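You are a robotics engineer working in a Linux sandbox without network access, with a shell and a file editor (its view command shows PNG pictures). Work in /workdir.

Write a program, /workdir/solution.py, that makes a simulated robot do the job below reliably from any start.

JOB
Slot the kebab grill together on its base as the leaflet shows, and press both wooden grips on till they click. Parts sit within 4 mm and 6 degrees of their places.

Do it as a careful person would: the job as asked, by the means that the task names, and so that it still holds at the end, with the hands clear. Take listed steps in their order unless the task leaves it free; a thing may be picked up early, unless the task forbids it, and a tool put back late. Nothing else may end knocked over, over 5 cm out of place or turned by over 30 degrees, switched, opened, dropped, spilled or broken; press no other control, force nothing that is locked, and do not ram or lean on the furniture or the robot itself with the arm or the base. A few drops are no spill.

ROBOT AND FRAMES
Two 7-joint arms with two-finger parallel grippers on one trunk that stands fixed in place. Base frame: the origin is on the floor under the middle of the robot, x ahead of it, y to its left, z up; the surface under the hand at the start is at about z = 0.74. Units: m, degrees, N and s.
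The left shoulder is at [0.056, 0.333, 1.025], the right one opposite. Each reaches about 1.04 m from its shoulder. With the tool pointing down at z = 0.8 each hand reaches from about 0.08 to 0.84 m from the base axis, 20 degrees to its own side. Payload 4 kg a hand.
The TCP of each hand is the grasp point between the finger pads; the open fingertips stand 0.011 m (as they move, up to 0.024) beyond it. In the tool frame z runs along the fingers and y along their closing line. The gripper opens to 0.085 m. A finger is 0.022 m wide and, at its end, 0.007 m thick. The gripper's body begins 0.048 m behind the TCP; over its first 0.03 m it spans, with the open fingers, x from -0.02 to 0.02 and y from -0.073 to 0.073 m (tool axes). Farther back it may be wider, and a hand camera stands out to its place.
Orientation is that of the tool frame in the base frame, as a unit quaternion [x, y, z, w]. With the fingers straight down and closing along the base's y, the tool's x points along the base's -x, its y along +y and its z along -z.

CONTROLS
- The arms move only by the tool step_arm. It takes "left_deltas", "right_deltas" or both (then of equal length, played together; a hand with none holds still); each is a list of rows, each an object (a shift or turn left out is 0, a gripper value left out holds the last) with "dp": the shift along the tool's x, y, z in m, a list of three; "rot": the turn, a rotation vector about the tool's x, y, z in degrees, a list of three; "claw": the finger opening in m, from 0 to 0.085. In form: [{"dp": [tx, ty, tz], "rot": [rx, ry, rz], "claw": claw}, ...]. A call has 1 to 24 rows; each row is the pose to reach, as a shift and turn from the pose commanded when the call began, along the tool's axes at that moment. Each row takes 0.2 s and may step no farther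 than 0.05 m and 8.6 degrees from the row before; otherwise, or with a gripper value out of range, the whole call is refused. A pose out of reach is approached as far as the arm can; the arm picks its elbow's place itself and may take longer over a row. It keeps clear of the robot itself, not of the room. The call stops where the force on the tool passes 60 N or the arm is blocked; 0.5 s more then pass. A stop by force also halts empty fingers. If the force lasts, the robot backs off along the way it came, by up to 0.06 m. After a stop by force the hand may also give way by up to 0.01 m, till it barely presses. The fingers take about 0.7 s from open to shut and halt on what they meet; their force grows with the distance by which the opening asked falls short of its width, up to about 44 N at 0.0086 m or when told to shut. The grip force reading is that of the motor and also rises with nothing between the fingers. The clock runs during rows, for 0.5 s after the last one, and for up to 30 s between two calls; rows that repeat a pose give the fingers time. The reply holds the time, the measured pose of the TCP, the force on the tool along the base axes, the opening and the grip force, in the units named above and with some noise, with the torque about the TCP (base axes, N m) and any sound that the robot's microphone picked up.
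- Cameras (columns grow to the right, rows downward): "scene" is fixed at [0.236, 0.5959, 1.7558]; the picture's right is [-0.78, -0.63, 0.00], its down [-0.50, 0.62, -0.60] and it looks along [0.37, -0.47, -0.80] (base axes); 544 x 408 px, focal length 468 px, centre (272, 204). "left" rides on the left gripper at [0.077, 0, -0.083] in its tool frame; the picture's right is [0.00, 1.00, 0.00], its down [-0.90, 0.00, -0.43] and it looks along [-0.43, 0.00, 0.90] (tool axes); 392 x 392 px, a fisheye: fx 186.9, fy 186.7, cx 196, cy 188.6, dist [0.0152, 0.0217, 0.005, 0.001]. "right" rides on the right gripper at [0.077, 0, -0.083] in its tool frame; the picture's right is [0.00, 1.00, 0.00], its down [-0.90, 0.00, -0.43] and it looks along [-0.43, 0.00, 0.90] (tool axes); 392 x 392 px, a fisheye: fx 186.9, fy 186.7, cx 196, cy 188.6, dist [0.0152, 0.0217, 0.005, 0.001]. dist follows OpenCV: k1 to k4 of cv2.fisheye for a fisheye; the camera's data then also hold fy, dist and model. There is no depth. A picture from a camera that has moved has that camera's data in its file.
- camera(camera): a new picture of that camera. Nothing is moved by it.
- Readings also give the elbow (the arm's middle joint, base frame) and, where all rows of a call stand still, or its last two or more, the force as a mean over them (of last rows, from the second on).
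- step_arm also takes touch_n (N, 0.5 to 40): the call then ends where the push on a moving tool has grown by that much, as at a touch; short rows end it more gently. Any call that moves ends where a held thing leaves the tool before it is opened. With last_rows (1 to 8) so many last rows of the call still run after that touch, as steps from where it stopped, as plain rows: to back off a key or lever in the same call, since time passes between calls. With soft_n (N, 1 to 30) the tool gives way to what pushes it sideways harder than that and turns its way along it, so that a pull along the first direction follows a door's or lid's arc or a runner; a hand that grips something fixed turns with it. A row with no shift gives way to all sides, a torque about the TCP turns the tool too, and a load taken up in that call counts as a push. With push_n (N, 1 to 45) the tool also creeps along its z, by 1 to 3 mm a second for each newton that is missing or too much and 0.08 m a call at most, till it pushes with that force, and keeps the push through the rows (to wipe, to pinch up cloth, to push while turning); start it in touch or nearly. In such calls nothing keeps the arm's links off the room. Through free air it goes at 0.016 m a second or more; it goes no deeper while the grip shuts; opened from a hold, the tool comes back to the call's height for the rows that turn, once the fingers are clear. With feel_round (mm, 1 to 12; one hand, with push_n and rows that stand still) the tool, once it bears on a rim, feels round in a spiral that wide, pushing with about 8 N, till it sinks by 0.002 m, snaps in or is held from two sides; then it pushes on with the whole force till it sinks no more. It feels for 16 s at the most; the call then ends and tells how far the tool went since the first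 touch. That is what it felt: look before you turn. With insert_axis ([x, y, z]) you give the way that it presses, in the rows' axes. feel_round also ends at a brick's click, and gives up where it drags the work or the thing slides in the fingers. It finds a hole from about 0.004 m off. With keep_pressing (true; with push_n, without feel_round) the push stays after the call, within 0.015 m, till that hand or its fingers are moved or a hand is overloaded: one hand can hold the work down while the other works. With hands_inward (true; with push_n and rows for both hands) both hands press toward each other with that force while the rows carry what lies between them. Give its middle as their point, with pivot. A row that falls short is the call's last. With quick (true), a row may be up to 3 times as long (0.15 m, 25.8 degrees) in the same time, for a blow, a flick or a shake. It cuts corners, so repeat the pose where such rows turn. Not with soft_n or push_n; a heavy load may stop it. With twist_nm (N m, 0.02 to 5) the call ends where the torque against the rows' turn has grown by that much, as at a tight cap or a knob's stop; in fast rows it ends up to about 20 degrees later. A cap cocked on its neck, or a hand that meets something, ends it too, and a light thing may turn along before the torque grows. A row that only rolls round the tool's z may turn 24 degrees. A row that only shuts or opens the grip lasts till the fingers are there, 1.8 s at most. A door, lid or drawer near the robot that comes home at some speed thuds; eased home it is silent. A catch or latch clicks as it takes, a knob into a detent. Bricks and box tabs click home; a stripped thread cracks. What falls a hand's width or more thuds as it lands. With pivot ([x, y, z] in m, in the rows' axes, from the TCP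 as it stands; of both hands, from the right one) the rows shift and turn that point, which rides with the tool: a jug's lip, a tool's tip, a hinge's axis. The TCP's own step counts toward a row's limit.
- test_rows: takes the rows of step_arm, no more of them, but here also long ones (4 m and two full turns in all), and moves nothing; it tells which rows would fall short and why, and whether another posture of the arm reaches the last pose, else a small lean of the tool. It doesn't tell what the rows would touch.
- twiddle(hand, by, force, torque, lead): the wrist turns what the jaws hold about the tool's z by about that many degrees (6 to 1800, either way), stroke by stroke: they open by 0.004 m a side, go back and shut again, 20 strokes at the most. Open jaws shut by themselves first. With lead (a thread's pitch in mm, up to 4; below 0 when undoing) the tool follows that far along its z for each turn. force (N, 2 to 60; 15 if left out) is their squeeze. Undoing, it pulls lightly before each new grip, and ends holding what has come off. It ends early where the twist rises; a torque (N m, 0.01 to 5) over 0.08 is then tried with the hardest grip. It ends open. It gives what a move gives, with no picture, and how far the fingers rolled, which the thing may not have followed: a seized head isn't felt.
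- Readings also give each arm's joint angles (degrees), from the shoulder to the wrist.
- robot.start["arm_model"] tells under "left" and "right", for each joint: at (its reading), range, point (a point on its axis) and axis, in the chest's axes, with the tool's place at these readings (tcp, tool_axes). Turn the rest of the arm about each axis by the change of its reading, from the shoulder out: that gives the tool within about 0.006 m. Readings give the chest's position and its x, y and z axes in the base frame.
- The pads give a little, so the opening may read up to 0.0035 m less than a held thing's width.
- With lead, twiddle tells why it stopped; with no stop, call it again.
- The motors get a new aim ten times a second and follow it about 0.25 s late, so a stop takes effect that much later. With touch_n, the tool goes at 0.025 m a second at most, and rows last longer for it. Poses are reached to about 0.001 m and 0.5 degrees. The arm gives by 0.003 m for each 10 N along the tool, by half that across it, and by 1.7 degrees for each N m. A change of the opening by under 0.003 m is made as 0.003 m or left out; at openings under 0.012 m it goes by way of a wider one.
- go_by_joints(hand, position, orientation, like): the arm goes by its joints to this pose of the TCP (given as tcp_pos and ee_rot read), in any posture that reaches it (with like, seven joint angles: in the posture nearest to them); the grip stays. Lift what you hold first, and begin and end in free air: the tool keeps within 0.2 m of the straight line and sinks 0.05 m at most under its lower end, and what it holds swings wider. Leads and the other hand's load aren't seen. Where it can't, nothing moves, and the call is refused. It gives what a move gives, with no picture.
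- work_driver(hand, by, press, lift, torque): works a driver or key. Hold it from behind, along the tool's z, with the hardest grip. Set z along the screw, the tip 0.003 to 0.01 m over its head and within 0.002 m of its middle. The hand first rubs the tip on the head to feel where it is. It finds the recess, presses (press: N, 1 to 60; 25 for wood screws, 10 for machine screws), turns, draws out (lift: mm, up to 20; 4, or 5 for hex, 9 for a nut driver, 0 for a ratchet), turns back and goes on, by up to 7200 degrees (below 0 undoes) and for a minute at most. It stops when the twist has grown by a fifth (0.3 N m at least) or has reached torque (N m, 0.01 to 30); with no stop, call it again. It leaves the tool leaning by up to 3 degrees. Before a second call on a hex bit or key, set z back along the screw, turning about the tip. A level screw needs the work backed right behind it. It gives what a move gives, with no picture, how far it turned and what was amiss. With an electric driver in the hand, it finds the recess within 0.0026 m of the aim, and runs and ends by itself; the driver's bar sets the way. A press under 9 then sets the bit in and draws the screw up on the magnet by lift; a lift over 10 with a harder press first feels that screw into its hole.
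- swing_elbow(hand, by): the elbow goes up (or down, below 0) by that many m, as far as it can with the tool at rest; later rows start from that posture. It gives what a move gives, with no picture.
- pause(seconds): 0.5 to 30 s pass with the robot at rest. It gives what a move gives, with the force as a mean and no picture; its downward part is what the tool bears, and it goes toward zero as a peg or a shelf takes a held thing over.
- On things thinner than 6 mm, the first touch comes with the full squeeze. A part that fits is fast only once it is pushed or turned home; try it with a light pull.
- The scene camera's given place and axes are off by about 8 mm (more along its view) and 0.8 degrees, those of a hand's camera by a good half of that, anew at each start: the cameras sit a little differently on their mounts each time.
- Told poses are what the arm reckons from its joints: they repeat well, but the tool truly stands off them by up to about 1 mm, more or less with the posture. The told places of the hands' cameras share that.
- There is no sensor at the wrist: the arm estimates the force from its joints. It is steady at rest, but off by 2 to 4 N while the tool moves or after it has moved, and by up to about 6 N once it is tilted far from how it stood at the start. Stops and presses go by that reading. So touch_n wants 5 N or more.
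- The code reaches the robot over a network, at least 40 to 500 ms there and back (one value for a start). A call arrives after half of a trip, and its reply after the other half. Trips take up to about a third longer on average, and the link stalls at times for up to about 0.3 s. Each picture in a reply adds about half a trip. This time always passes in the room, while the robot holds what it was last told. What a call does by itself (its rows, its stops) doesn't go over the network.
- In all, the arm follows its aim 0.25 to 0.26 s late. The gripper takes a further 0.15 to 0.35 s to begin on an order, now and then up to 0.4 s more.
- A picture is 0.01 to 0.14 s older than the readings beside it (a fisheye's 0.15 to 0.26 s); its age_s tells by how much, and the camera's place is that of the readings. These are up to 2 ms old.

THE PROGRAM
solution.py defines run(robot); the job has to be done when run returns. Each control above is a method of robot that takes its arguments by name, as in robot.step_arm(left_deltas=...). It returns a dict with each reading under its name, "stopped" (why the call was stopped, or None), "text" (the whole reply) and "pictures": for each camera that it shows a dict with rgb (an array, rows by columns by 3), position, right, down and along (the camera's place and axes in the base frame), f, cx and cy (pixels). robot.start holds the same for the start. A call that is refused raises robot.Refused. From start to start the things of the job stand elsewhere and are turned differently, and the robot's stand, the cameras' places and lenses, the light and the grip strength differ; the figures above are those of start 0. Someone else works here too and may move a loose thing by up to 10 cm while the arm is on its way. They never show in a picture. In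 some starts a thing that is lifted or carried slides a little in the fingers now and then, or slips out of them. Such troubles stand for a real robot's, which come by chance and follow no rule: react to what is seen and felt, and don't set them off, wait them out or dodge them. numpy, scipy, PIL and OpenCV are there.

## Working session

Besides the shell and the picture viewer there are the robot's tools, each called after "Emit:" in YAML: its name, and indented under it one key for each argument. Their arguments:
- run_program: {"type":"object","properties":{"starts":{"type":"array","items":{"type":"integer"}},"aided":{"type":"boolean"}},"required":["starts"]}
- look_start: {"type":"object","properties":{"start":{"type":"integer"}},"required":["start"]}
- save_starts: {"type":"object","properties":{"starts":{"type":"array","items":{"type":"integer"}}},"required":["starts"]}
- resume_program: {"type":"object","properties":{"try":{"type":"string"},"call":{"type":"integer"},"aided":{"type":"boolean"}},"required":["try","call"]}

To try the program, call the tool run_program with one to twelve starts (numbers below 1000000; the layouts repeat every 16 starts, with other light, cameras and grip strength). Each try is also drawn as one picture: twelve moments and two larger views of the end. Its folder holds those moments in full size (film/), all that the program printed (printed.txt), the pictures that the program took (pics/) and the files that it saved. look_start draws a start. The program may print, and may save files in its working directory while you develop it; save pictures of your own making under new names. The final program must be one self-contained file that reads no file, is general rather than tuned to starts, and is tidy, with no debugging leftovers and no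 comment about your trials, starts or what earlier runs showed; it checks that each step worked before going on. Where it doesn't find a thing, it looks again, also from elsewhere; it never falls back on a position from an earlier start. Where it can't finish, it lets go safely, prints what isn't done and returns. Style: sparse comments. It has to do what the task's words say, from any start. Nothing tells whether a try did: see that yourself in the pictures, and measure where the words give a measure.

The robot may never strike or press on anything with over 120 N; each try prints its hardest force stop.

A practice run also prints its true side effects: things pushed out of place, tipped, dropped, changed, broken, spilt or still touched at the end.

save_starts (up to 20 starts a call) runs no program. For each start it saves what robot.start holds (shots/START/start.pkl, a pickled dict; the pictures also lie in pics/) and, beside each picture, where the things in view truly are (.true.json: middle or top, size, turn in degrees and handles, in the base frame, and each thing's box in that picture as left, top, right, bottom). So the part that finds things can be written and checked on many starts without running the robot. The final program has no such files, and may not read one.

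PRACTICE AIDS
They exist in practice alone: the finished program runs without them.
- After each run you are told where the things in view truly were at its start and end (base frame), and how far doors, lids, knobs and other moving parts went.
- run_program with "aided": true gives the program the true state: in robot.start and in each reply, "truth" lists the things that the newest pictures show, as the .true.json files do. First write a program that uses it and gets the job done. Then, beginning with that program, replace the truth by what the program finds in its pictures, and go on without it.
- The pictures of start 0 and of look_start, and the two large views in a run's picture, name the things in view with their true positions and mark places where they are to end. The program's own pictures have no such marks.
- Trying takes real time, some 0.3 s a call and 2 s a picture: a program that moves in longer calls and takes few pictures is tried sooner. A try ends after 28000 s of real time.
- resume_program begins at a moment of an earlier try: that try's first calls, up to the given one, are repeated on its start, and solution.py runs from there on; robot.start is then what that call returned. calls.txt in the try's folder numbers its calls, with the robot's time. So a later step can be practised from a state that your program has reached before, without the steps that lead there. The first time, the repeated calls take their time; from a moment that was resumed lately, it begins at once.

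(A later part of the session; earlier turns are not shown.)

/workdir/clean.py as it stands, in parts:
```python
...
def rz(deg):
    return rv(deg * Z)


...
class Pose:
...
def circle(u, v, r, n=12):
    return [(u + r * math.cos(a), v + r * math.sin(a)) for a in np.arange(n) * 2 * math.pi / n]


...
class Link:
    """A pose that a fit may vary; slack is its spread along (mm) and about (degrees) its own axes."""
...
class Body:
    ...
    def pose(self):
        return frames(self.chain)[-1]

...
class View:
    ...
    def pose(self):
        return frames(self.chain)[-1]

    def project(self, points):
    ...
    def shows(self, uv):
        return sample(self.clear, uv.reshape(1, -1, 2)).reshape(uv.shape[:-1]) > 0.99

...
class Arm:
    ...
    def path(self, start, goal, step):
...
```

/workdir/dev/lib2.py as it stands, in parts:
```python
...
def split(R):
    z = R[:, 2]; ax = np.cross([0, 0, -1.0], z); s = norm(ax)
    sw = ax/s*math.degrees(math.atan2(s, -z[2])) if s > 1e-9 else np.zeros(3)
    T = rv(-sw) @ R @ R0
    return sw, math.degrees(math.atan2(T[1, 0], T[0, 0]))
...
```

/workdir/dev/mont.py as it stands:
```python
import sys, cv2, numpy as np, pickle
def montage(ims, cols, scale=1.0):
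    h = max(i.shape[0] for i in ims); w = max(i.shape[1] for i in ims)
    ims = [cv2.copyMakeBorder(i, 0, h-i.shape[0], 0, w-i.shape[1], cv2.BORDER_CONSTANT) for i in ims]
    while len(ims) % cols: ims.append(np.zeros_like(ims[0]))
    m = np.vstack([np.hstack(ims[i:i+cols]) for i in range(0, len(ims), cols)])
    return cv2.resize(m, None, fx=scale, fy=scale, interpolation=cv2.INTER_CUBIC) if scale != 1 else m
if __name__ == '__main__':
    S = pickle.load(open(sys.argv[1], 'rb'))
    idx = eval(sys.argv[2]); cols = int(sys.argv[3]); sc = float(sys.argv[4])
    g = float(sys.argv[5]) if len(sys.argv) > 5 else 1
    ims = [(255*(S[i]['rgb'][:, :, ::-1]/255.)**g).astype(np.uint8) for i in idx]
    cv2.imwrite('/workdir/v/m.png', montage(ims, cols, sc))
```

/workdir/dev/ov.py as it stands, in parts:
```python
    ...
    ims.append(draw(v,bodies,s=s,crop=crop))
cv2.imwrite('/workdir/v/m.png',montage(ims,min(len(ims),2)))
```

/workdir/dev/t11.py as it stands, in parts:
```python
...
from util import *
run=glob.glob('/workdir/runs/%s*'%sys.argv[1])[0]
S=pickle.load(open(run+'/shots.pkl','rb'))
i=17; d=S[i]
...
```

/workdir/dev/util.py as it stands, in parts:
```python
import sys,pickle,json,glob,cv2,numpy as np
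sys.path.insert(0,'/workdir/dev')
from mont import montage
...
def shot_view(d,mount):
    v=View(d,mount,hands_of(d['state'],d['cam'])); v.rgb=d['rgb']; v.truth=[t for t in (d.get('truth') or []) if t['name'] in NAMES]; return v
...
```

Emit:
run_program:
  starts: [1,4,7,10,11,8]
  aided: true

```text
start 1: the program ran to its end; ended at 696 s after 439 calls; force stops 0; side effects: none; picture: runs/016_start1/film.png
truly, at the start (base frame, m): grill base middle [0.555, 0.038, 0.758], turned -90.0 degrees; grill end plate middle [0.532, 0.39, 0.827], turned 0.0 degrees; grill end plate middle [0.596, 0.39, 0.827], turned 0.0 degrees; grill side plate middle [0.404, 0.39, 0.792], turned -90.0 degrees; grill side plate middle [0.468, 0.39, 0.792], turned -90.0 degrees; charcoal plate middle [0.397, -0.285, 0.761], turned -105.0 degrees; wire grid middle [0.606, -0.283, 0.759], turned -100.0 degrees; wooden grip middle [0.403, 0.025, 0.751], turned -98.0 degrees; wooden grip middle [0.329, -0.006, 0.751], turned -4.0 degrees
truly, at the end (base frame, m): grill base middle [0.555, 0.038, 0.758], turned -90.0 degrees; grill end plate middle [0.555, 0.153, 0.827], turned -90.0 degrees; grill end plate middle [0.554, -0.077, 0.827], turned -90.0 degrees; grill side plate middle [0.619, 0.038, 0.832], turned -90.0 degrees; grill side plate middle [0.491, 0.039, 0.832], turned 90.0 degrees; charcoal plate middle [0.556, 0.038, 0.816], turned -90.0 degrees; wire grid middle [0.555, 0.04, 0.887], turned -91.0 degrees; wooden grip middle [0.403, 0.025, 0.751], turned -98.0 degrees; wooden grip middle [0.35, -0.15, 0.751], turned -30.0 degrees
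<run_path>.Trouble: the left arm was held up: None

start 4: the program ran to its end; ended at 1512 s after 789 calls; force stops 0; side effects: none; picture: runs/016_start4/film.png
truly, at the start (base frame, m): grill base middle [0.525, 0.031, 0.758], turned 177.0 degrees; grill end plate middle [0.532, 0.29, 0.827], turned 0.0 degrees; grill end plate middle [0.596, 0.29, 0.827], turned 0.0 degrees; grill side plate middle [0.404, 0.29, 0.792], turned -90.0 degrees; grill side plate middle [0.468, 0.29, 0.792], turned -90.0 degrees; charcoal plate middle [0.438, -0.432, 0.761], turned -87.0 degrees; wire grid middle [0.659, -0.252, 0.759], turned -101.0 degrees; wooden grip middle [0.344, 0.198, 0.751], turned 62.0 degrees; wooden grip middle [0.501, -0.248, 0.751], turned 35.0 degrees
truly, at the end (base frame, m): grill base middle [0.525, 0.031, 0.758], turned 177.0 degrees; grill end plate middle [0.41, 0.037, 0.827], turned 177.0 degrees; grill end plate middle [0.64, 0.025, 0.827], turned 177.0 degrees; grill side plate middle [0.528, 0.095, 0.832], turned 177.0 degrees; grill side plate middle [0.522, -0.033, 0.832], turned 177.0 degrees; charcoal plate middle [0.525, 0.031, 0.816], turned 177.0 degrees; wire grid middle [0.526, 0.031, 0.887], turned -3.0 degrees; wooden grip middle [0.344, 0.198, 0.751], turned 62.0 degrees; wooden grip middle [0.5, -0.25, 0.751], turned 60.0 degrees

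start 7: the program ran to its end; ended at 1178 s after 803 calls; force stops 0; side effects: mangal grip1 is still touched; picture: runs/016_start7/film.png
truly, at the start (base frame, m): grill base middle [0.597, -0.117, 0.758], turned 77.0 degrees; grill end plate middle [0.532, 0.24, 0.827], turned 0.0 degrees; grill end plate middle [0.596, 0.24, 0.827], turned 0.0 degrees; grill side plate middle [0.404, 0.24, 0.792], turned -90.0 degrees; grill side plate middle [0.468, 0.24, 0.792], turned -90.0 degrees; charcoal plate middle [0.39, -0.418, 0.761], turned -90.0 degrees; wire grid middle [0.602, -0.475, 0.759], turned -165.0 degrees; wooden grip middle [0.4, -0.097, 0.751], turned -50.0 degrees; wooden grip middle [0.401, -0.215, 0.751], turned -70.0 degrees
truly, at the end (base frame, m): grill base middle [0.597, -0.117, 0.758], turned 77.0 degrees; grill end plate middle [0.572, -0.229, 0.827], turned -103.0 degrees; grill end plate middle [0.623, -0.005, 0.827], turned -103.0 degrees; grill side plate middle [0.66, -0.132, 0.832], turned -103.0 degrees; grill side plate middle [0.535, -0.102, 0.832], turned -103.0 degrees; charcoal plate middle [0.598, -0.118, 0.816], turned -103.0 degrees; wire grid middle [0.598, -0.117, 0.887], turned -103.0 degrees; wooden grip middle [0.572, -0.229, 0.9], turned 77.0 degrees; wooden grip middle [0.623, -0.008, 0.924], turned 77.0 degrees; wire brush middle [0.9, 0.3, 0.76], turned -82.0 degrees; leaflet middle [0.87, -0.307, 0.873], turned -86.0 degrees
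<run_path>.Trouble: the wooden grip does not go in

start 10: the program ran to its end; ended at 289 s after 181 calls; force stops 0; side effects: none; picture: runs/016_start10/film.png
truly, at the start (base frame, m): grill base middle [0.529, 0.021, 0.758], turned 89.0 degrees; grill end plate middle [0.582, 0.34, 0.827], turned 0.0 degrees; grill end plate middle [0.646, 0.34, 0.827], turned 0.0 degrees; grill side plate middle [0.454, 0.34, 0.792], turned -90.0 degrees; grill side plate middle [0.518, 0.34, 0.792], turned -90.0 degrees; charcoal plate middle [0.447, -0.333, 0.761], turned -87.0 degrees; wire grid middle [0.626, -0.338, 0.759], turned 90.0 degrees; wooden grip middle [0.379, 0.073, 0.751], turned -45.0 degrees; wooden grip middle [0.705, 0.111, 0.751], turned -129.0 degrees
truly, at the end (base frame, m): grill base middle [0.529, 0.021, 0.758], turned 89.0 degrees; grill end plate middle [0.53, 0.138, 0.827], turned -91.0 degrees; grill end plate middle [0.527, -0.094, 0.827], turned -91.0 degrees; grill side plate middle [0.48, 0.338, 0.798], turned -97.0 degrees; grill side plate middle [0.519, 0.34, 0.792], turned -90.0 degrees; charcoal plate middle [0.447, -0.333, 0.761], turned -87.0 degrees; wire grid middle [0.626, -0.338, 0.759], turned 90.0 degrees; wooden grip middle [0.379, 0.073, 0.751], turned -45.0 degrees; wooden grip middle [0.705, 0.111, 0.751], turned -129.0 degrees
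<run_path>.Trouble: the part slipped out of the fingers

start 11: the program ran to its end; ended at 249 s after 121 calls; force stops 0; side effects: none; picture: runs/016_start11/film.png
truly, at the start (base frame, m): grill base middle [0.651, 0.017, 0.758], turned 93.0 degrees; grill end plate middle [0.632, 0.34, 0.827], turned 0.0 degrees; grill end plate middle [0.696, 0.34, 0.827], turned 0.0 degrees; grill side plate middle [0.504, 0.34, 0.792], turned -90.0 degrees; grill side plate middle [0.568, 0.34, 0.792], turned -90.0 degrees; charcoal plate middle [0.492, -0.299, 0.761], turned -88.0 degrees; wire grid middle [0.675, -0.308, 0.759], turned -93.0 degrees; wooden grip middle [0.468, 0.105, 0.751], turned -147.0 degrees; wooden grip middle [0.45, -0.039, 0.751], turned -54.0 degrees
truly, at the end (base frame, m): grill base middle [0.651, 0.017, 0.758], turned 93.0 degrees; grill end plate middle [0.63, 0.35, 0.827], turned 0.0 degrees; grill end plate middle [0.657, -0.099, 0.827], turned -87.0 degrees; grill side plate middle [0.504, 0.34, 0.792], turned -90.0 degrees; grill side plate middle [0.568, 0.34, 0.792], turned -90.0 degrees; charcoal plate middle [0.492, -0.299, 0.761], turned -88.0 degrees; wire grid middle [0.675, -0.308, 0.759], turned -93.0 degrees; wooden grip middle [0.468, 0.105, 0.751], turned -147.0 degrees; wooden grip middle [0.45, -0.039, 0.751], turned -54.0 degrees; wire brush middle [1.0, 0.4, 0.76], turned -82.0 degrees
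<run_path>.Trouble: the part slipped out of the fingers

start 8: the program ran to its end; ended at 695 s after 493 calls; force stops 0; side effects: none; picture: runs/016_start8/film.png
truly, at the start (base frame, m): grill base middle [0.567, 0.119, 0.758], turned 172.0 degrees; grill end plate middle [0.582, 0.39, 0.827], turned 0.0 degrees; grill end plate middle [0.646, 0.39, 0.827], turned 0.0 degrees; grill side plate middle [0.454, 0.39, 0.792], turned -90.0 degrees; grill side plate middle [0.518, 0.39, 0.792], turned -90.0 degrees; charcoal plate middle [0.427, -0.238, 0.761], turned -81.0 degrees; wire grid middle [0.669, -0.271, 0.759], turned -77.0 degrees; wooden grip middle [0.629, -0.082, 0.751], turned 145.0 degrees; wooden grip middle [0.484, -0.061, 0.751], turned -124.0 degrees
truly, at the end (base frame, m): grill base middle [0.567, 0.119, 0.758], turned 172.0 degrees; grill end plate middle [0.453, 0.133, 0.827], turned 173.0 degrees; grill end plate middle [0.681, 0.103, 0.827], turned -7.0 degrees; grill side plate middle [0.575, 0.182, 0.832], turned 173.0 degrees; grill side plate middle [0.559, 0.055, 0.832], turned 172.0 degrees; charcoal plate middle [0.568, 0.119, 0.816], turned 172.0 degrees; wire grid middle [0.567, 0.116, 0.887], turned -8.0 degrees; wooden grip middle [0.629, -0.082, 0.751], turned 145.0 degrees; wooden grip middle [0.425, -0.074, 0.751], turned -180.0 degrees
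<run_path>.Trouble: the wooden grip is not where it was
```

```bash
cd /workdir; sed -n '20,400p' runs/016_start7/log.txt | cut -c1-260 | grep -v "    track" | head -120
```

```text
  95.1  >install end [0.532 0.243 0.827] y90 P[-0.115  0.     0.012] y90
 135.0    find end plate ('end [0.534 0.241 0.827] y91', np.float64(0.71), 'err [1.5 1.  0. ] t0/1')
 152.9   <take right end  lean20 c2.4 gap 0.0028 force 36.2 span 0.676 [ 29.  66. -54.  45.  38.  67.  28.]
 165.2   <vantage P[ 0.532 -0.028  0.97 ] y-0 cpu 0
 172.6   gauge #10 off [ -0.5   0.2 -37.8] [0.06 0.14 0.32] slid [-0.8  0.2  0. ] [ 0.2 -0.1 -0.3] end  0.71/136 base 0.93/301 err [-1.5  1.5  1.1] t0/0
 188.1   steps True 173.0:-4.3 170.7:-4.5 168.3:-3.5 167.2:-3.5 164.6:-4.3 162.7:-3.4 160.4:-3.2 158.8:-4.3 151.2:-3.5 149.0:-2.5 146.9:-0.7 seat 145.3 F [ 0.9 -0.9 -0.7]
 192.8   track [12, 13] base[ 0.597 -0.116  0.757] y77 base 0.95/265 end  0.82/149 err [ 0.4  1.2 -0.7] t0/0 play [-0.1 -0.3  0.1 -2.5  0.  -0.1]
 197.5  >install end [0.596 0.243 0.827] y90 P[0.115 0.    0.012] y90
 205.0    find end plate ('end [0.596 0.241 0.827] y90', np.float64(0.85), 'err [0.4 1.2 0.1] t0/0')
 219.9   <take left end  lean0 c0.0 gap 0.0028 force 35.2 span 0.570 [ 14.  40.   8.  79.  -5.  62. -95.]
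 231.2   <vantage P[ 0.556 -0.154  0.97 ] y-10 cpu 0
 237.4   gauge #16 off [  2.5  -1.2 -39. ] [-0.44 -0.93  0.55] slid [-2.9  0.3  1.3] [-0.2 -0.   0.2] end  0.80/155 base 0.87/245 end  0.78/194 err [-0.8  1.3  1.1] t1/0
 238.8   gauge #18 off [  0.2   0.3 -37.7] [ 0.13  0.02 -0.25] slid [-1.3  0.6  2.5] [-0.1 -0.   0.1] end  0.86/156 base 0.87/243 end  0.79/195 err [1.1 1.  1.7] t1/1
 254.2   steps True 171.4:-2.9 169.9:-3.7 166.8:-2.7 165.3:-3.4 163.4:-2.8 161.0:-2.2 158.9:-1.6 157.2:-1.6 149.6:-2.2 147.1:-2.3 146.9:3.0 seat 143.7 F [ 0.6 -0.9  3. ]
 259.0   track [20, 21] base[ 0.598 -0.116  0.758] y77 base 0.89/237 end  0.83/229 end  0.65/177 err [1.2 0.5 0.2] t0/0 play [-0.3  0.6  0.1 -2.4 -0.  -0. ] [-0.7  0.2  0.1 -0.6 -0.  -0. ]
 263.1  >install side[0.403 0.243 0.792] y90 P[ 0.    -0.065  0.052] y0
 276.9    find side plate ('side[0.405 0.159 0.792] y88', np.float64(0.68), 'err [  1.  -80.7  -0. ] t0/1')
 292.3   <take right side lean0 c1.7 gap 0.0028 force 35.8 span 0.671 [ 44.  69. -52.  47.  49.  79.  10.]
 303.1   <vantage P[ 0.471 -0.057  0.97 ] y-100 cpu 0
 311.1   gauge #24 off [  0.4   2.1 -86.9] [ 0.5  -0.6   0.01] slid [-2.6 -0.8 -0.2] [-0.1  0.5 -0.3] side 0.95/193 base 0.94/214 end  0.71/139 end  0.81/154 err [ 0.7  1.1 -0.1] t1/1
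 337.4   steps True 193.4:-4.0 190.7:-4.1 189.2:-3.6 187.5:-4.9 185.6:-4.4 176.4:-5.7 168.4:-4.6 160.4:-5.1 157.5:-4.8 155.4:-4.7 153.9:-4.0 151.0:-5.5 149.6:-3.6 147.4:-3.2 144.6:-4.0 136.0:-3.6 129.0:-1.8 122.4:-4.4 121.2:-3.6 117.5:-3.7 seat 116.0 F [ 0.9  
 341.6   track [26, 27] base[ 0.598 -0.117  0.758] y77 base 0.98/177 end  0.61/126 end  0.78/134 side 0.95/268 err [0.5 0.  0.4] t0/0 play [-0.8 -0.5  0.   0.3 -0.   0.1] [ 0.9 -0.2 -0.  -0.6 -0.  -0.2]
 348.7  >install side[0.467 0.244 0.792] y90 P[0.    0.065 0.052] y0
 360.3    find side plate ('side[0.467 0.242 0.792] y90', np.float64(0.75), 'err [-0.8  1.9 -0. ] t0/1')
 374.4   <take left side lean0 c0.4 gap 0.0028 force 35.5 span 0.427 [ 20.  33.  12. 111. -10.  37. -93.]
 383.8   <vantage P[ 0.37  -0.114  0.97 ] y80 cpu 0
 390.4   gauge #30 off [  3.5  -0.1 -87. ] [ 0.23 -0.7   0.21] slid [-1.9  0.6  2.4] [-0.2  0.4 -0. ] side 0.95/258 base 0.97/136 end  0.47/49 end  0.72/109 side 0.84/141 err [-0.1  1.3  0.9] t1/1
 416.9   steps True 192.2:-3.3 189.6:-2.3 187.7:-3.3 185.4:-3.5 183.8:-2.8 175.1:-4.3 167.1:-3.8 158.7:-3.5 156.0:-4.1 153.7:-2.7 151.8:-3.4 150.2:-3.5 147.9:-3.1 146.7:-1.5 143.4:-3.5 134.8:-3.6 127.2:-3.4 120.6:-2.9 117.4:-2.8 115.4:0.2 seat 114.9 F [ 0.5 -0
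 423.0   track [32, 33] base[ 0.597 -0.116  0.759] y77 base 0.86/184 end  0.53/73 end  0.67/119 side 0.82/210 side 0.97/298 err [-0.   1.5  1.3] t0/0 play [ 0.1  0.7 -0.2 -0.4 -0.  -0.2] [ 1.5 -0.   0.4  0.7  0.  -0. ]
 428.8  >install char[ 0.389 -0.417  0.761] y90 P[0.    0.    0.055] y0
 458.8   <take right char lean0 c0.0 gap 0.0028 force 35.9 span 0.348 [-51.  46. -53. 124.  60.  42.  45.]
 466.1   <vantage P[ 0.447 -0.048  0.97 ] y-100 cpu 0
 476.3   gauge #36 off [   0.8   -0.4 -117.9] [ 0.39 -0.27  0.3 ] slid [-1.  -0.5  0.6] [-0.3  0.2 -0.3] char 0.83/272 base 0.82/76 end  0.40/44 end  0.72/70 side 0.79/20 side 0.98/161 err [0.7 1.9 1.7] t0/0
 503.6   steps True 200.8:-5.7 199.0:-4.8 196.2:-4.7 194.6:-4.3 192.6:-4.9 182.6:-5.3 174.7:-5.2 168.6:-5.5 166.5:-5.1 164.7:-4.6 162.9:-3.7 158.5:-5.7 150.4:-4.7 143.0:-4.0 134.8:-6.3 126.9:-4.7 118.6:-5.1 110.8:-4.3 102.2:-4.3 96.4:-3.8 93.4:-4.5 91.9:-2.9 s
 510.0   track [38, 39] base[ 0.598 -0.116  0.759] y77 base 0.95/78 end  0.59/71 end  0.80/144 side 0.82/187 side 0.77/259 char 0.79/189 err [0.6 0.5 0.9] t0/0 play [ 0.6 -1.  -0.3  0.2 -0.1  0.3] [-0.1  0.2  0.5 -0.4 -0.  -0.1]
 517.1  >install wire[ 0.601 -0.475  0.76 ] y105 P[0.    0.    0.128] y90
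 546.6   <take right wire lean0 c0.0 gap 0.056 force 39.1 span 0.561 [-25.  53. -18.  81.  18.  48. -73.]
 555.2   <vantage P[0.558 0.043 0.97 ] y-0 cpu 0
 560.4    find base None
 560.4   gauge #42 off [  2.3  -1.1 -45.1] [-0.69 -0.26 -0.11] slid [-1.4  0.3  2.2] [ 0.5  0.5 -0.1] wire 0.87/88 base 0.71/55 end  0.65/106 end  0.58/179 side 0.71/229 side 0.50/145 char 0.67/134 err [0.4 0.9 2. ] t0/0
 576.0   steps True 184.7:-0.5 183.1:-0.6 180.6:-0.4 178.8:0.1 176.8:-1.5 167.2:-0.2 159.6:-1.9 153.6:-1.5 150.6:0.0 148.9:-0.5 seat 148.3 F [ 1.6  0.  -0.5]
 581.9   track [44, 45] base[ 0.598 -0.116  0.759] y77 base 0.87/63 end  0.75/107 end  0.59/171 side 0.74/256 side 0.59/161 char 0.47/114 wire 0.74/87 err [1.3 1.4 1.1] t0/0 play [-0.  -0.   0.2 -0.  -0.2  0.1] [ 0.2 -0.1 -0.4  0.1 -0.  -0.5]
 586.6  >shift wood[ 0.4   -0.214  0.751] y19 
 604.0    find wooden grip ('wood[ 0.401 -0.216  0.751] y19', np.float64(0.91), 'err [ 0.2 -1.1  0. ] t90/90')
 610.7    rolled cap [-0.34  0.94  0.  ] rating 0.94 [(-70.0, 90)]
 610.7   <take none
 610.7  >shift wood[ 0.4   -0.215  0.752] y20 
 626.8    rolled cap [ 0.34 -0.94 -0.  ] rating 0.94 [(-70.0, 90)]
 626.8   <take none
 626.8  >shift wood[ 0.4   -0.216  0.751] y20 
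 634.4    find wooden grip ('wood[ 0.401 -0.217  0.751] y19', np.float64(0.91), 'err [ 0.1 -1.6  0. ] t90/90')
 642.0    rolled cap [-0.34  0.94  0.  ] rating 0.90 [(-70.0, 90)]
 642.0   <take none
 642.0  >shift wood[ 0.4   -0.215  0.752] y20 
 649.6    find wooden grip ('wood[ 0.401 -0.216  0.751] y20', np.float64(0.91), 'err [ 0.4 -1.2  0. ] t90/90')
 655.2    rolled cap [-0.33  0.94  0.  ] rating 0.92 [(-70.0, 90)]
 664.2   <take left wood lean0 c1.1 gap 0.0265 force 33.4 span 0.646 [ 51.  63. -18.  57.  18.  63.  93.]
 674.7  >shift wood[ 0.375 -0.25   0.752] y0 
 691.2    find wooden grip ('wood[ 0.374 -0.25   0.751] y-0', np.float64(0.9), 'err [-0.8  1.   0.1] t90/90')
 697.3    rolled cap [0.01 1.   0.  ] rating 0.87 [(-90.0, 90)]
 697.3   <take none
 697.3  >shift wood[ 0.374 -0.249  0.751] y-1 
 704.4    find wooden grip ('wood[ 0.375 -0.251  0.751] y0', np.float64(0.88), 'err [-0.2  0.2  0. ] t90/90')
 710.5    rolled cap [0.01 1.   0.  ] rating 0.86 [(-90.0, 90)]
 720.4   <take right wood lean0 c0.0 gap 0.0265 force 32.0 span 0.329 [ -7.  38. -30. 128.  46.  25. -61.]
 735.6  >shift wood[ 0.4   -0.095  0.751] y40 
 747.2    find wooden grip ('wood[ 0.402 -0.094  0.751] y40', np.float64(0.91), 'err [1.8 2.6 0. ] t90/90')
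 753.1    rolled cap [-0.64  0.77  0.  ] rating 0.87 [(-50.0, 90)]
 753.1   <take none
 753.1  >shift wood[ 0.401 -0.094  0.751] y40 
 761.8    rolled cap [ 0.64 -0.77  0.  ] rating 0.95 [(-50.0, 90)]
 761.8   <take none
 761.8  >shift wood[ 0.402 -0.094  0.751] y40 
 771.4    rolled cap [ 0.64 -0.77  0.  ] rating 0.91 [(-50.0, 90)]
 783.5   <take left wood lean0 c0.0 gap 0.0265 force 31.7 span 0.546 [ 46.  50.  -8.  85.   9.  45. -97.]
 794.7  >roll wood[ 0.375 -0.1    0.752] y0
 803.8    find wooden grip ('wood[ 0.374 -0.102  0.751] y0', np.float64(0.91), 'err [ 1.7 -1.9  0. ] t90/90')
 809.6    rolled cap [ 0. -1. -0.] rating 1.08 [(-90.0, 90)]
 821.8   <take left wood lean25 c0.0 gap 0.076 force 32.1 span 0.648 [ 49.  69. -32.  56.  38.  88.  10.]
 830.3  >install wood[ 0.374 -0.102  0.753] y0 P[-0.115  0.     0.147] y90
 850.0    find wooden grip ('wood[ 0.373 -0.102  0.751] y-179', np.float64(0.78), 'err [-0.8  1.2 -2.1] t0/90')
 859.5    find wooden grip ('wood[ 0.373 -0.103  0.751] y2', np.float64(0.72), 'err [-1.1  0.2 -2. ] t0/90')
 871.0    find wooden grip ('wood[ 0.373 -0.102  0.751] y-180', np.float64(0.79), 'err [-0.9  1.3 -2. ] t0/90')
 882.7    find wooden grip ('wood[ 0.373 -0.102  0.751] y180', np.float64(0.7), 'err [-1.3  1.  -2. ] t0/90')
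 888.5    rolled cap [ 0. -0.  1.] rating 0.96 [(90.0, 0)]
 888.5   <take none
 888.5  >install wood[ 0.374 -0.101  0.753] y-180 P[-0.115  0.     0.147] y90
 894.4    find wooden grip ('wood[ 0.373 -0.102  0.751] y179', np.float64(0.7), 'err [-1.3  1.5 -2. ] t0/90')
 900.2    rolled cap [ 0. -0.  1.] rating 0.96 [(90.0, 0)]
 913.0   <take right wood lean0 c0.0 gap 0.022 force 38.8 span 0.392 [ 10.  44. -38. 116.  48.  36. -81.]
 921.5   <vantage P[ 0.532 -0.068  0.97 ] y-0 cpu 0
 930.5   gauge #76 off [ -0.5   1.  -25.5] [ 0.34 -0.29  0.65] slid [0.4 0.2 1.4] [ 0.1  0.5 -0.1] wood 0.59/57 base 0.96/95 end  0.76/63 end  0.77/109 side 0.68/283 side 0.62/168 char 0.60/191 wire 0.76/98 err [0.2 1.6 1.5] t1/0
 943.2   steps True 190.9:0.6 188.9:1.1 186.6:1.3 184.2:0.1 183.3:0.2 178.7:-0.9 175.6:0.9 175.1:4.4 seat 172.9 F [1.7 0.5 4.4]
 948.1      * right [ 0.5724 -0.2287  0.9139] F [-1.1 -0.6 18.7] gap 0.022 ['heard: snap'] [-14.  44. -48.  81.  33.  70. -49.]
 949.3   steps True 175.0:7.7 174.9:10.9 174.9:13.4 174.8:16.7 173.9:18.7 173.9:10.1
 955.3   track [78, 79] base[ 0.599 -0.115  0.759] y77 base 0.95/94 end  0.75/52 end  0.72/140 side 0.66/280 side 0.60/203 char 0.78/208 wire 0.78/90 wood 0.79/121 err [1.6 1.9 1.2] t0/0 play [ 0.  -0.1 -1.2 -0.1 -0.  -0.4] [-0.4  1.2 -0.   0.1 -0.  -0.2]
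 960.4  >roll wood[ 0.475 -0.425  0.751] y-150
 970.6    rolled cap [-0.49  0.87  0.  ] rating 1.32 [(120.0, 90)]
 970.6   <take none
 970.6  >shift wood[ 0.477 -0.425  0.752] y-151 
 985.9    rolled cap [ 0.49 -0.87  0.  ] rating 0.91 [(120.0, 90)]
 985.9   <take none
 985.9  >roll wood[ 0.477 -0.424  0.752] y-150
 998.0    rolled cap [-0.49  0.87  0.  ] rating 1.53 [(120.0, 90)]
 998.0   <take none
 998.0  >shift wood[ 0.476 -0.425  0.752] y-150 
1007.4    find wooden grip ('wood[ 0.477 -0.425  0.751] y29', np.float64(0.91), 'err [1.2 0.3 0. ] t90/90')
1013.3    rolled cap [-0.49  0.87  0.  ] rating 0.89 [(120.0, 90)]
1025.2   <take right wood lean0 c0.0 gap 0.0265 force 32.9 span 0.430 [-44.  52. -50. 109.  56.  48.  -7.]
1041.2  >roll wood[ 0.475 -0.425  0.752] y30
1056.0    rolled cap [ 0.5  -0.87 -0.  ] rating 1.14 [(-60.0, 90)]
1068.0   <take right wood lean25 c0.0 gap 0.076 force 32.2 span 0.532 [-44.  59. -37.  87.  16.  61. -53.]
1074.5     * right [ 0.4731 -0.4181  0.7605] F [5.9 0.1 2.3] gap 0.076 ["stopped in row 5 (right hand): the force on the tool changed by as much as was asked; the commanded pose now lies on the row's line, as far along as the tool go"] [  72.   88.   58.  128.
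1077.0  >install wood[ 0.477 -0.425  0.753] y30 P[0.115 0.    0.147] y90
1090.2    rolled cap [-0. -0. -1.] rating 0.96 [(120.0, 0)]
1090.2   <take none
1090.2  >roll wood[ 0.478 -0.425  0.753] y30
1099.6    find wooden grip ('wood[ 0.477 -0.426  0.751] y31', np.float64(0.79), 'err [-0.6  0.3 -2. ] t0/90')
1105.4    rolled cap [0. 0. 1.] rating 0.96 [(120.0, 0)]
1105.4   <take none
```

```bash
cd /workdir; for s in 10 11; do echo == $s; grep -B6 -A1 -m1 '\*' runs/016_start$s/log.txt | cut -c1-330; tail -1 runs/016_start$s/log.txt | cut -c1-600; done; for s in 1 8; do echo == $s; awk '/install wire/{f=1} f' runs/016_start$s/log.txt | tail -n +10 | grep -v '^  File\|^    [a-z~^]\|^          ' | cut -c1-250 | head -50; done
```

```text
== 10
 263.6  >install side[0.454 0.342 0.792] y90 P[ 0.    -0.065  0.052] y0
 268.8    track [22] side[0.454 0.341 0.792] y90 side 0.80/109 err [ 0.4  0.9 -0.1] t0/1
 268.8    find side plate ('side[0.454 0.341 0.792] y90', np.float64(0.8), 'err [0.4 1.  0. ] t0/1')
 271.4    track [23] side[0.455 0.342 0.792] y90 side 0.90/155 err [ 1.5  1.7 -0.1] t0/1
 271.4    track [22, 23] side[0.455 0.341 0.792] y90 side 0.86/261 err [ 1.3  1.  -0.2] t0/1
 283.8   <take left side lean1 c0.4 gap 0.0028 force 27.5 span 0.404 [  2.  31.   4. 115.  -2.  33. -87.]
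 287.6     * left [0.4837 0.2721 0.9957] F [-0.2  0.1  0.5] gap 0.0 ['heard: thud', 'stopped in row 9 (left hand): the held thing left the tool; the commanded pose is now the measured one'] [ 10.  19.   2.  94.   1.  68. -98.]
 287.6   TROUBLE in install the part slipped out of the fingers
 287.6  [('grill base', [0.529, 0.021, 0.758], 89.0, 0), ('grill end plate', [0.53, 0.138, 0.827], -91.0, 2), ('grill end plate', [0.527, -0.094, 0.827], -91.0, 0), ('grill side plate', [0.48, 0.338, 0.798], -97.0, 33), ('grill side plate', [0.519, 0.34, 0.792], -90.0, 2), ('charcoal plate', [0.447, -0.333, 0.761], -87.0, 0), ('wire grid', [0.626, -0.338, 0.759], 90.0, 0), ('wooden grip', [0.379, 0.073, 0.751], -45.0, 90), ('wooden grip', [0.705, 0.111, 0.751], -129.0, 90)]
== 11
 215.8  >install end [0.633 0.34  0.827] y90 P[0.115 0.    0.012] y90
 224.3    track [16] end [0.634 0.339 0.827] y90 end  0.84/79 err [ 1.5 -0.6 -0.1] t0/0
 224.3    find end plate ('end [0.634 0.339 0.827] y90', np.float64(0.87), 'err [ 1.6 -0.7  0.1] t0/0')
 227.2    track [17] end [0.633 0.34  0.827] y90 end  0.77/74 err [ 0.7  0.1 -0.1] t0/0
 227.2    track [16, 17] end [0.633 0.34  0.827] y90 end  0.83/152 err [ 1.  -0.3  0.1] t0/0
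 242.6   <take left end  lean0 c0.0 gap 0.0029 force 24.6 span 0.597 [ -7.  44. -11.  72.   8.  65. -95.]
 246.2     * left [0.6324 0.3393 1.0008] F [ 2.   0.2 -0.1] gap 0.0 ['stopped in row 4 (left hand): the held thing left the tool; the commanded pose is now the measured one'] [ -7.  39. -12.  60.   8.  82. -93.]
 246.2   TROUBLE in install the part slipped out of the fingers
 246.2  [('grill base', [0.651, 0.017, 0.758], 93.0, 0), ('grill end plate', [0.63, 0.35, 0.827], 0.0, 2), ('grill end plate', [0.657, -0.099, 0.827], -87.0, 1), ('grill side plate', [0.504, 0.34, 0.792], -90.0, 0), ('grill side plate', [0.568, 0.34, 0.792], -90.0, 0), ('charcoal plate', [0.492, -0.299, 0.761], -88.0, 0), ('wire grid', [0.675, -0.308, 0.759], -93.0, 0), ('wooden grip', [0.468, 0.105, 0.751], -147.0, 90), ('wooden grip', [0.45, -0.039, 0.751], -54.0, 90), ('wire brush', [1.0, 0.4, 0.76], -82.0, 0)]
== 1
 595.8   <take right wire lean0 c0.0 gap 0.0559 force 21.8 span 0.463 [-10.  45. -18. 103.  22.  35. -29.]
 606.0   <vantage P[0.516 0.197 0.97 ] y-0 cpu 0
 612.9    track [50, 51] base[0.556 0.037 0.759] y90 base 0.59/130 end  0.57/110 end  0.52/161 side 0.65/265 side 0.45/141 char 0.51/131 err [ 0.6 -0.6  1.1] t0/0 play [ 0.7 -0.5  0.   1.3  0.1 -0.2] [ 2.4 -1.3  0.1 -0.3  0.   0.1]
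 612.9   gauge #50 off [  1.9  -1.6 -43.6] [0.48 0.66 0.21] slid [ 0.6  0.8 -0.4] [0.1 0.2 0.1] wire 0.82/88 base 0.78/99 end  0.67/113 end  0.70/163 side 0.73/257 side 0.45/129 char 0.59/148 err [-0.1 -0.6 -0.8] t1/0
 618.2    track [52, 53] base[0.556 0.039 0.759] y90 base 0.61/129 end  0.65/114 end  0.61/162 side 0.60/283 side 0.45/139 char 0.60/147 err [0.7 1.5 1. ] t0/1 play [-0.6 -0.8  0.   1.1  0.  -0.1] [ 4.6 -1.5  0.3 -0.1  0.7  0.4]
 618.2   gauge #52 off [  1.2   0.3 -46.6] [ 0.07 -0.47 -0.49] slid [0.8 0.4 1.6] [0.  0.5 0.5] wire 0.83/89 base 0.80/95 end  0.69/114 end  0.65/160 side 0.71/247 side 0.46/138 char 0.58/148 err [-0.3  0.2  1.2] t0/1
 635.8   steps True 185.8:-3.0 183.3:-3.2 181.2:-2.5 179.6:-1.2 177.3:-1.9 168.8:-1.3 160.3:-2.8 154.7:-2.2 151.7:-2.0 148.9:-1.4 seat 148.4 F [ 1.3  1.7 -1.4]
 639.3   track [54, 55] base[0.556 0.038 0.759] y90 base 0.87/72 end  0.72/108 end  0.65/146 side 0.68/248 side 0.49/187 char 0.47/159 wire 0.61/81 err [0.9 0.3 1. ] t0/1 play [-2.6 -1.6  0.3 -0.2  0.1  0.3] [-0.9 -0.6 -0.4  0.  -0.3 -0.5]
 643.6  >shift wood[ 0.33  -0.006  0.751] y85 
 647.8    track [56] wood[ 0.331 -0.006  0.751] y85 wood 0.89/34 err [1.7 0.2 0.1] t90/90
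 647.8    find wooden grip ('wood[ 0.331 -0.006  0.751] y86', np.float64(0.89), 'err [1.8 0.2 0. ] t90/90')
 653.3    track [57] wood[ 0.33  -0.006  0.751] y86 wood 0.88/77 err [ 1.1 -0.3  0.5] t90/90
 653.3    track [56, 57] wood[ 0.33  -0.006  0.752] y86 wood 0.93/109 err [ 1.3 -0.   0.8] t90/90
 653.3    rolled cap [ 1.   -0.08  0.  ] rating 1.10 [(-4.0, 90)]
 665.6   <take right wood lean0 c0.0 gap 0.0263 force 21.8 span 0.427 [ 25.  47. -38. 110.  44.  40.  -4.]
 677.0  >roll wood[ 0.35  -0.15   0.751] y60
 690.8    track [58] wood[ 0.352 -0.15   0.751] y60 wood 0.90/37 err [ 2.1 -0.2  0.1] t90/90
 693.6    TROUBLE in take the left arm was held up: None
 693.6   TROUBLE in roll the left arm was held up: None
 693.6  Traceback (most recent call last):
         ~~~~^^^^^^^
       ~~~~~~~~^^
<run_path>.Trouble: the left arm was held up: None

 693.6  [('grill base', [0.555, 0.038, 0.758], -90.0, 0), ('grill end plate', [0.555, 0.153, 0.827], -90.0, 0), ('grill end plate', [0.554, -0.077, 0.827], -90.0, 0), ('grill side plate', [0.619, 0.038, 0.832], -90.0, 0), ('grill side plate', [0.491,
== 8
 617.2    track [52, 53] base[0.568 0.117 0.758] y173 base 0.81/117 end  0.62/113 end  0.65/147 side 0.62/243 side 0.56/140 char 0.72/150 err [ 0.5 -1.5 -0.1] t0/1 play [-0.4 -0.8 -0.1  1.   0.  -0.3] [-1.8 -0.9  0.2  0.2  0.8  0. ]
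 617.2   gauge #52 off [ -0.5   0.  -44.2] [ 0.05 -0.16 -0.16] slid [ 1.1 -0.4  2.9] [ 0.2 -2.3  0.3] wire 0.64/102 base 0.81/112 end  0.74/106 end  0.68/150 side 0.79/185 side 0.55/142 char 0.72/144 err [2.3 0.3 2.7] t2/0
 631.5   steps True 182.9:-3.1 181.0:-3.0 178.7:-3.8 176.5:-3.4 175.0:-1.8 165.6:-2.6 157.7:-4.4 151.1:-2.1 150.2:3.1 seat 145.6 F [ 0.7 -0.3  3.1]
 637.6   track [54, 55] base[0.568 0.118 0.758] y173 base 0.89/61 end  0.63/115 end  0.61/153 side 0.72/227 side 0.55/191 char 0.71/112 wire 0.86/84 err [ 1.3 -0.9  0.1] t0/0 play [-8.8 -0.1 -0.2  0.1  0.3 -0.1] [ 1.1  0.8 -0.4 -0.  -0.6 -0.5]
 644.7  >shift wood[ 0.485 -0.061  0.751] y146 
 652.1    track [56] wood[ 0.486 -0.06   0.751] y146 wood 0.89/34 err [ 1.6  0.9 -0.3] t90/90
 652.1    find wooden grip ('wood[ 0.486 -0.06   0.751] y146', np.float64(0.9), 'err [ 1.6  1.  -0. ] t90/90')
 658.1    track [57] wood[ 0.485 -0.06   0.751] y147 wood 0.94/60 err [ 1.5  1.  -0.2] t90/90
 658.1    track [56, 57] wood[ 0.486 -0.06   0.751] y147 wood 0.96/94 err [ 1.5  1.1 -0.1] t90/90
 658.1    rolled cap [0.55 0.84 0.  ] rating 0.90 [(-124.0, 90)]
 669.7   <take right wood lean0 c0.0 gap 0.0264 force 20.2 span 0.505 [ 20.  48. -20.  94.  22.  42.  96.]
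 681.2  >roll wood[ 0.425 -0.075  0.751] y90
 693.4    track [58] wood[ 0.427 -0.074  0.751] y90 wood 0.90/38 err [ 2.3  0.  -0.3] t90/90
 693.4    find wooden grip None
 693.4    TROUBLE in take the wooden grip is not where it was
 693.4   TROUBLE in roll the wooden grip is not where it was
 693.4  Traceback (most recent call last):
         ~~~~^^^^^^^
       ~~~~~~~~^^
<run_path>.Trouble: the wooden grip is not where it was

 693.4  [('grill base', [0.567, 0.119, 0.758], 172.0, 0), ('grill end plate', [0.453, 0.133, 0.827], 173.0, 0), ('grill end plate', [0.681, 0.103, 0.827], -7.0, 0), ('grill side plate', [0.575, 0.182, 0.832], 173.0, 0), ('grill side plate', [0.559, 0
```

```bash
cd /workdir; tail -32 runs/016_start7/log.txt | grep -v '^  File\|^    [a-z~^]\|^          ' | cut -c1-250 | tail -22; cat > dev/gcrop.py <<'EOF'
import sys; sys.path.insert(0,'/workdir/dev')
from util import *
ims=[]
for r in sys.argv[1].split(','):
  run=glob.glob('/workdir/runs/%s*'%r)[0]
  S=pickle.load(open(run+'/shots.pkl','rb'))
  for i,d in enumerate(S):
    if i<8: continue
    v=shot_view(d,Link(Pose(*d['mount'])))
    for t in v.truth:
        if t['name']!='wooden grip' or t['centre'][2]>0.76: continue
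        c=np.array(t['centre']); dist=norm(c-v.pose.t); uv=v.project(c)
        if dist<float(sys.argv[2]) and v.shows(uv[None])[0]:
            im=(255*(d['rgb'][:,:,::-1]/255.)**0.7).astype(np.uint8)
            k=0.055/dist*187; M=np.array([[110/k,0,110-uv[0]*110/k],[0,110/k,110-uv[1]*110/k]])
            im=cv2.warpAffine(im,M,(220,220),flags=cv2.INTER_CUBIC)
            if t['tilt']>45:
                q=(v.project(c+0.03*rz(t['yaw'])@X)-uv)*110/k+110; cv2.circle(im,tuple(map(int,q)),4,(0,255,0),-1)
            cv2.putText(im,'%s #%d t%d'%(r[-3:],i,t['tilt']),(2,12),0,0.45,(255,0,0),1); ims.append(im)
n=int(sys.argv[3]) if len(sys.argv)>3 else 0
print(len(ims)); cv2.imwrite('/workdir/v/m.png',montage(ims[n:n+35],7))
EOF
OMP_NUM_THREADS=1 python3 dev/gcrop.py 016_start7,016_start1/,016_start8,016_start4 0.2 2>&1 | tail -1
```

```text
1152.1   gauge #98 off [ -1.7  -0.6 -27.3] [ 0.09  1.79 -0.45] slid [-0.3 -0.2  1.1] [-0.2  0.2 -0.1] wood 0.57/57 base 0.92/113 end  0.70/42 end  0.69/147 side 0.59/186 side 0.64/99 char 0.75/76 wire 0.86/62 wood 0.22/28 err [0.2 1.1 1.3] t1/2
1156.8    track [100, 101] base[ 0.597 -0.116  0.758] y77 base 0.92/116 end  0.79/34 end  0.55/164 side 0.51/194 side 0.38/134 char 0.56/95 wire 0.64/62 wood 0.72/28 err [-0.2  0.7 -0.4] t0/0 play [ 0.1  0.4  0.  -0.  -0.1 -2.2] [-3.  -8.6 -5.2  2.6 
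1156.8   gauge #100 off [ -2.4  -1.6 -26.4] [-0.4   3.   -0.22] slid [1.2 0.1 3. ] [-0.2 -2.5  0.2] wood 0.50/58 base 0.92/109 end  0.74/38 end  0.66/149 side 0.60/182 side 0.71/91 char 0.76/78 wire 0.67/62 wood 0.39/14 err [0.7 1.  3.1] t1/3
1158.4    track [102, 103] base[ 0.596 -0.117  0.758] y77 base 0.88/126 end  0.74/34 end  0.54/158 side 0.56/186 side 0.39/156 char 0.63/98 wire 0.60/66 wood 0.20/16 err [-0.6  0.4 -0.5] t0/1 play [-1.4  2.4 -0.3 -0.1 -0.8 -1.9] [-1.6 -3.3 -2.8  1.5 
1158.4   gauge #102 off [ -3.2   1.  -27.8] [-0.03  1.54  0.01] slid [3.8 0.3 8.3] [-0.1 -4.3  0.2] wood 0.53/60 base 0.88/116 end  0.79/34 end  0.49/152 side 0.59/179 side 0.61/111 char 0.76/91 wire 0.62/61 wood 0.27/18 err [3.4 1.1 6.5] t3/2
1160.1    track [104, 105] base[ 0.596 -0.116  0.758] y77 base 0.91/125 end  0.82/34 end  0.49/171 side 0.61/185 side 0.39/158 char 0.62/116 wire 0.65/67 wood 0.67/8 err [-1.2  0.7 -0.1] t0/1 play [-2.3  2.3 -0.6 -0.2 -0.9 -2.5] [ 0.2  0.8  0.6 -0.7 
1160.1   gauge #104 off [ -1.2   0.  -23.7] [-0.3   1.39  0.2 ] slid [3.8 0.2 7.1] [-0.  -5.6  0.2] wood 0.44/59 base 0.87/115 end  0.78/37 end  0.54/151 side 0.68/180 side 0.58/118 char 0.77/94 wire 0.62/68 wood 0.71/13 err [3.6 0.4 6. ] t5/1
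1164.7    track [106, 107] base[ 0.597 -0.117  0.758] y77 base 0.95/129 end  0.71/31 end  0.58/165 side 0.56/186 side 0.40/170 char 0.63/111 wire 0.61/62 wood 0.27/18 err [-0.3  0.4  0.3] t0/1 play [-1.5  2.7 -0.8 -0.2 -0.8 -2.1] [-1.7 -1.8 -2.5  1. 
1164.7   gauge #106 off [  5.4  -0.8 -19.2] [ 0.2  -4.06 -0.2 ] slid [1.  0.3 3.6] [-0.1 -1.   0.3] wood 0.53/45 base 0.97/125 end  0.74/39 end  0.65/137 side 0.67/177 side 0.69/113 char 0.75/91 wire 0.62/64 wood 0.75/12 err [1.1 1.2 2.5] t5/4
1169.2    track [108, 109] base[ 0.596 -0.117  0.758] y77 base 0.89/117 end  0.81/38 end  0.50/169 side 0.60/184 side 0.42/161 char 0.62/96 wire 0.61/63 wood 0.33/17 err [-0.7 -0.1  0.4] t0/1 play [-1.4  1.3 -0.4 -0.2 -0.7 -2.3] [-0.1  0.5  0.1 -0.2 
1169.2   gauge #108 off [ -7.1  -1.2 -25.5] [-0.02  5.74  0.1 ] slid [3.9 0.5 6.5] [ 0.  -6.7  0.3] wood 0.65/59 base 0.85/110 end  0.80/37 end  0.64/147 side 0.64/175 side 0.58/121 char 0.74/83 wire 0.67/62 wood 0.80/16 err [2.8 1.5 6. ] t1/6
1173.8    track [110, 111] base[ 0.596 -0.116  0.758] y77 base 0.93/133 end  0.67/32 end  0.55/163 side 0.59/186 side 0.35/178 char 0.64/114 wire 0.55/70 wood 0.32/18 err [-0.9  0.6  0.5] t0/1 play [-3.6  1.5 -0.7 -0.3 -0.9 -2.3] [ 0.3  0.4  0.5 -0.6
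1173.8   gauge #110 off [  6.5   0.9 -19.2] [ 0.19 -7.86 -0.1 ] slid [-0.5 -0.1  1.4] [-0.2  1.2  0.1] wood 0.63/59 base 0.93/130 end  0.70/33 end  0.59/153 side 0.69/176 side 0.61/115 char 0.75/92 wire 0.36/69 wood 0.74/15 err [-0.   1.2  0.6] t7/8
1176.6   TROUBLE in install the wooden grip does not go in
1176.6  Traceback (most recent call last):
         ~~~~^^^^^^^
       ~~~~~~~~^^
<run_path>.Trouble: the wooden grip does not go in

1176.6  [('grill base', [0.597, -0.117, 0.758], 77.0, 0), ('grill end plate', [0.572, -0.229, 0.827], -103.0, 0), ('grill end plate', [0.623, -0.005, 0.827], -103.0, 0), ('grill side plate', [0.66, -0.132, 0.832], -103.0, 0), ('grill side plate', [0.
NotADirectoryError: [Errno 20] Not a directory: '/workdir/runs/016_start1/log.txt/shots.pkl'
```

View /workdir/v/m.png

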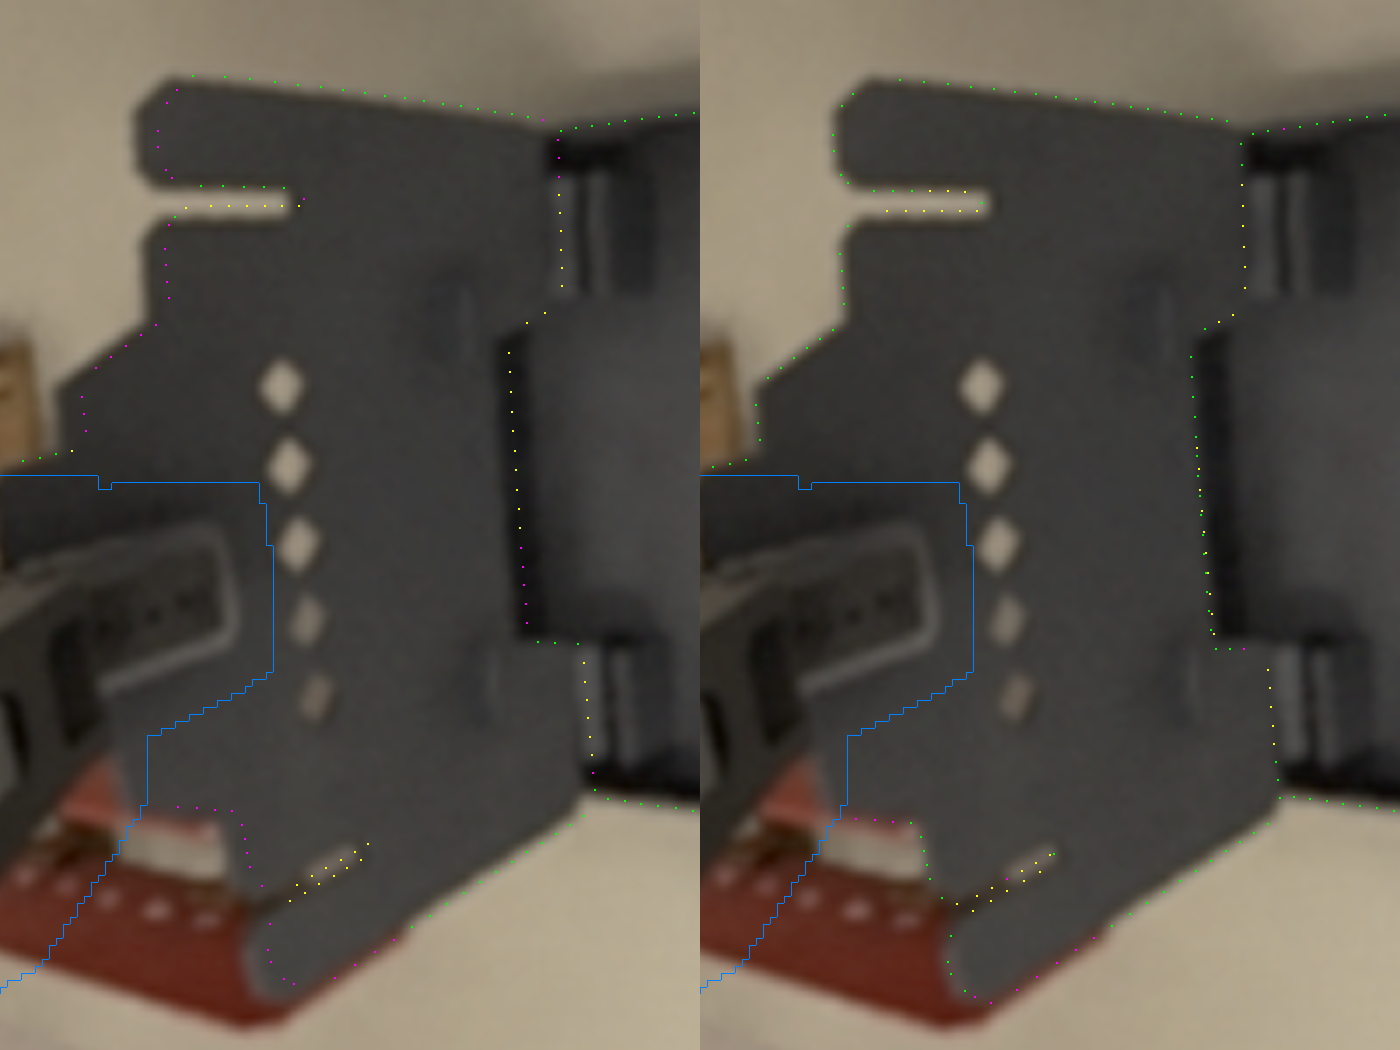

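```bash
cd /workdir; sed -i "s#run=glob.glob('/workdir/runs/%s\*'%r)\[0\]#run='/workdir/runs/'+r#" dev/gcrop.py; rm v/m.png; OMP_NUM_THREADS=1 python3 dev/gcrop.py 016_start7,016_start1,016_start8,016_start4 0.2 2>&1 | tail -1
```

```text
60
```

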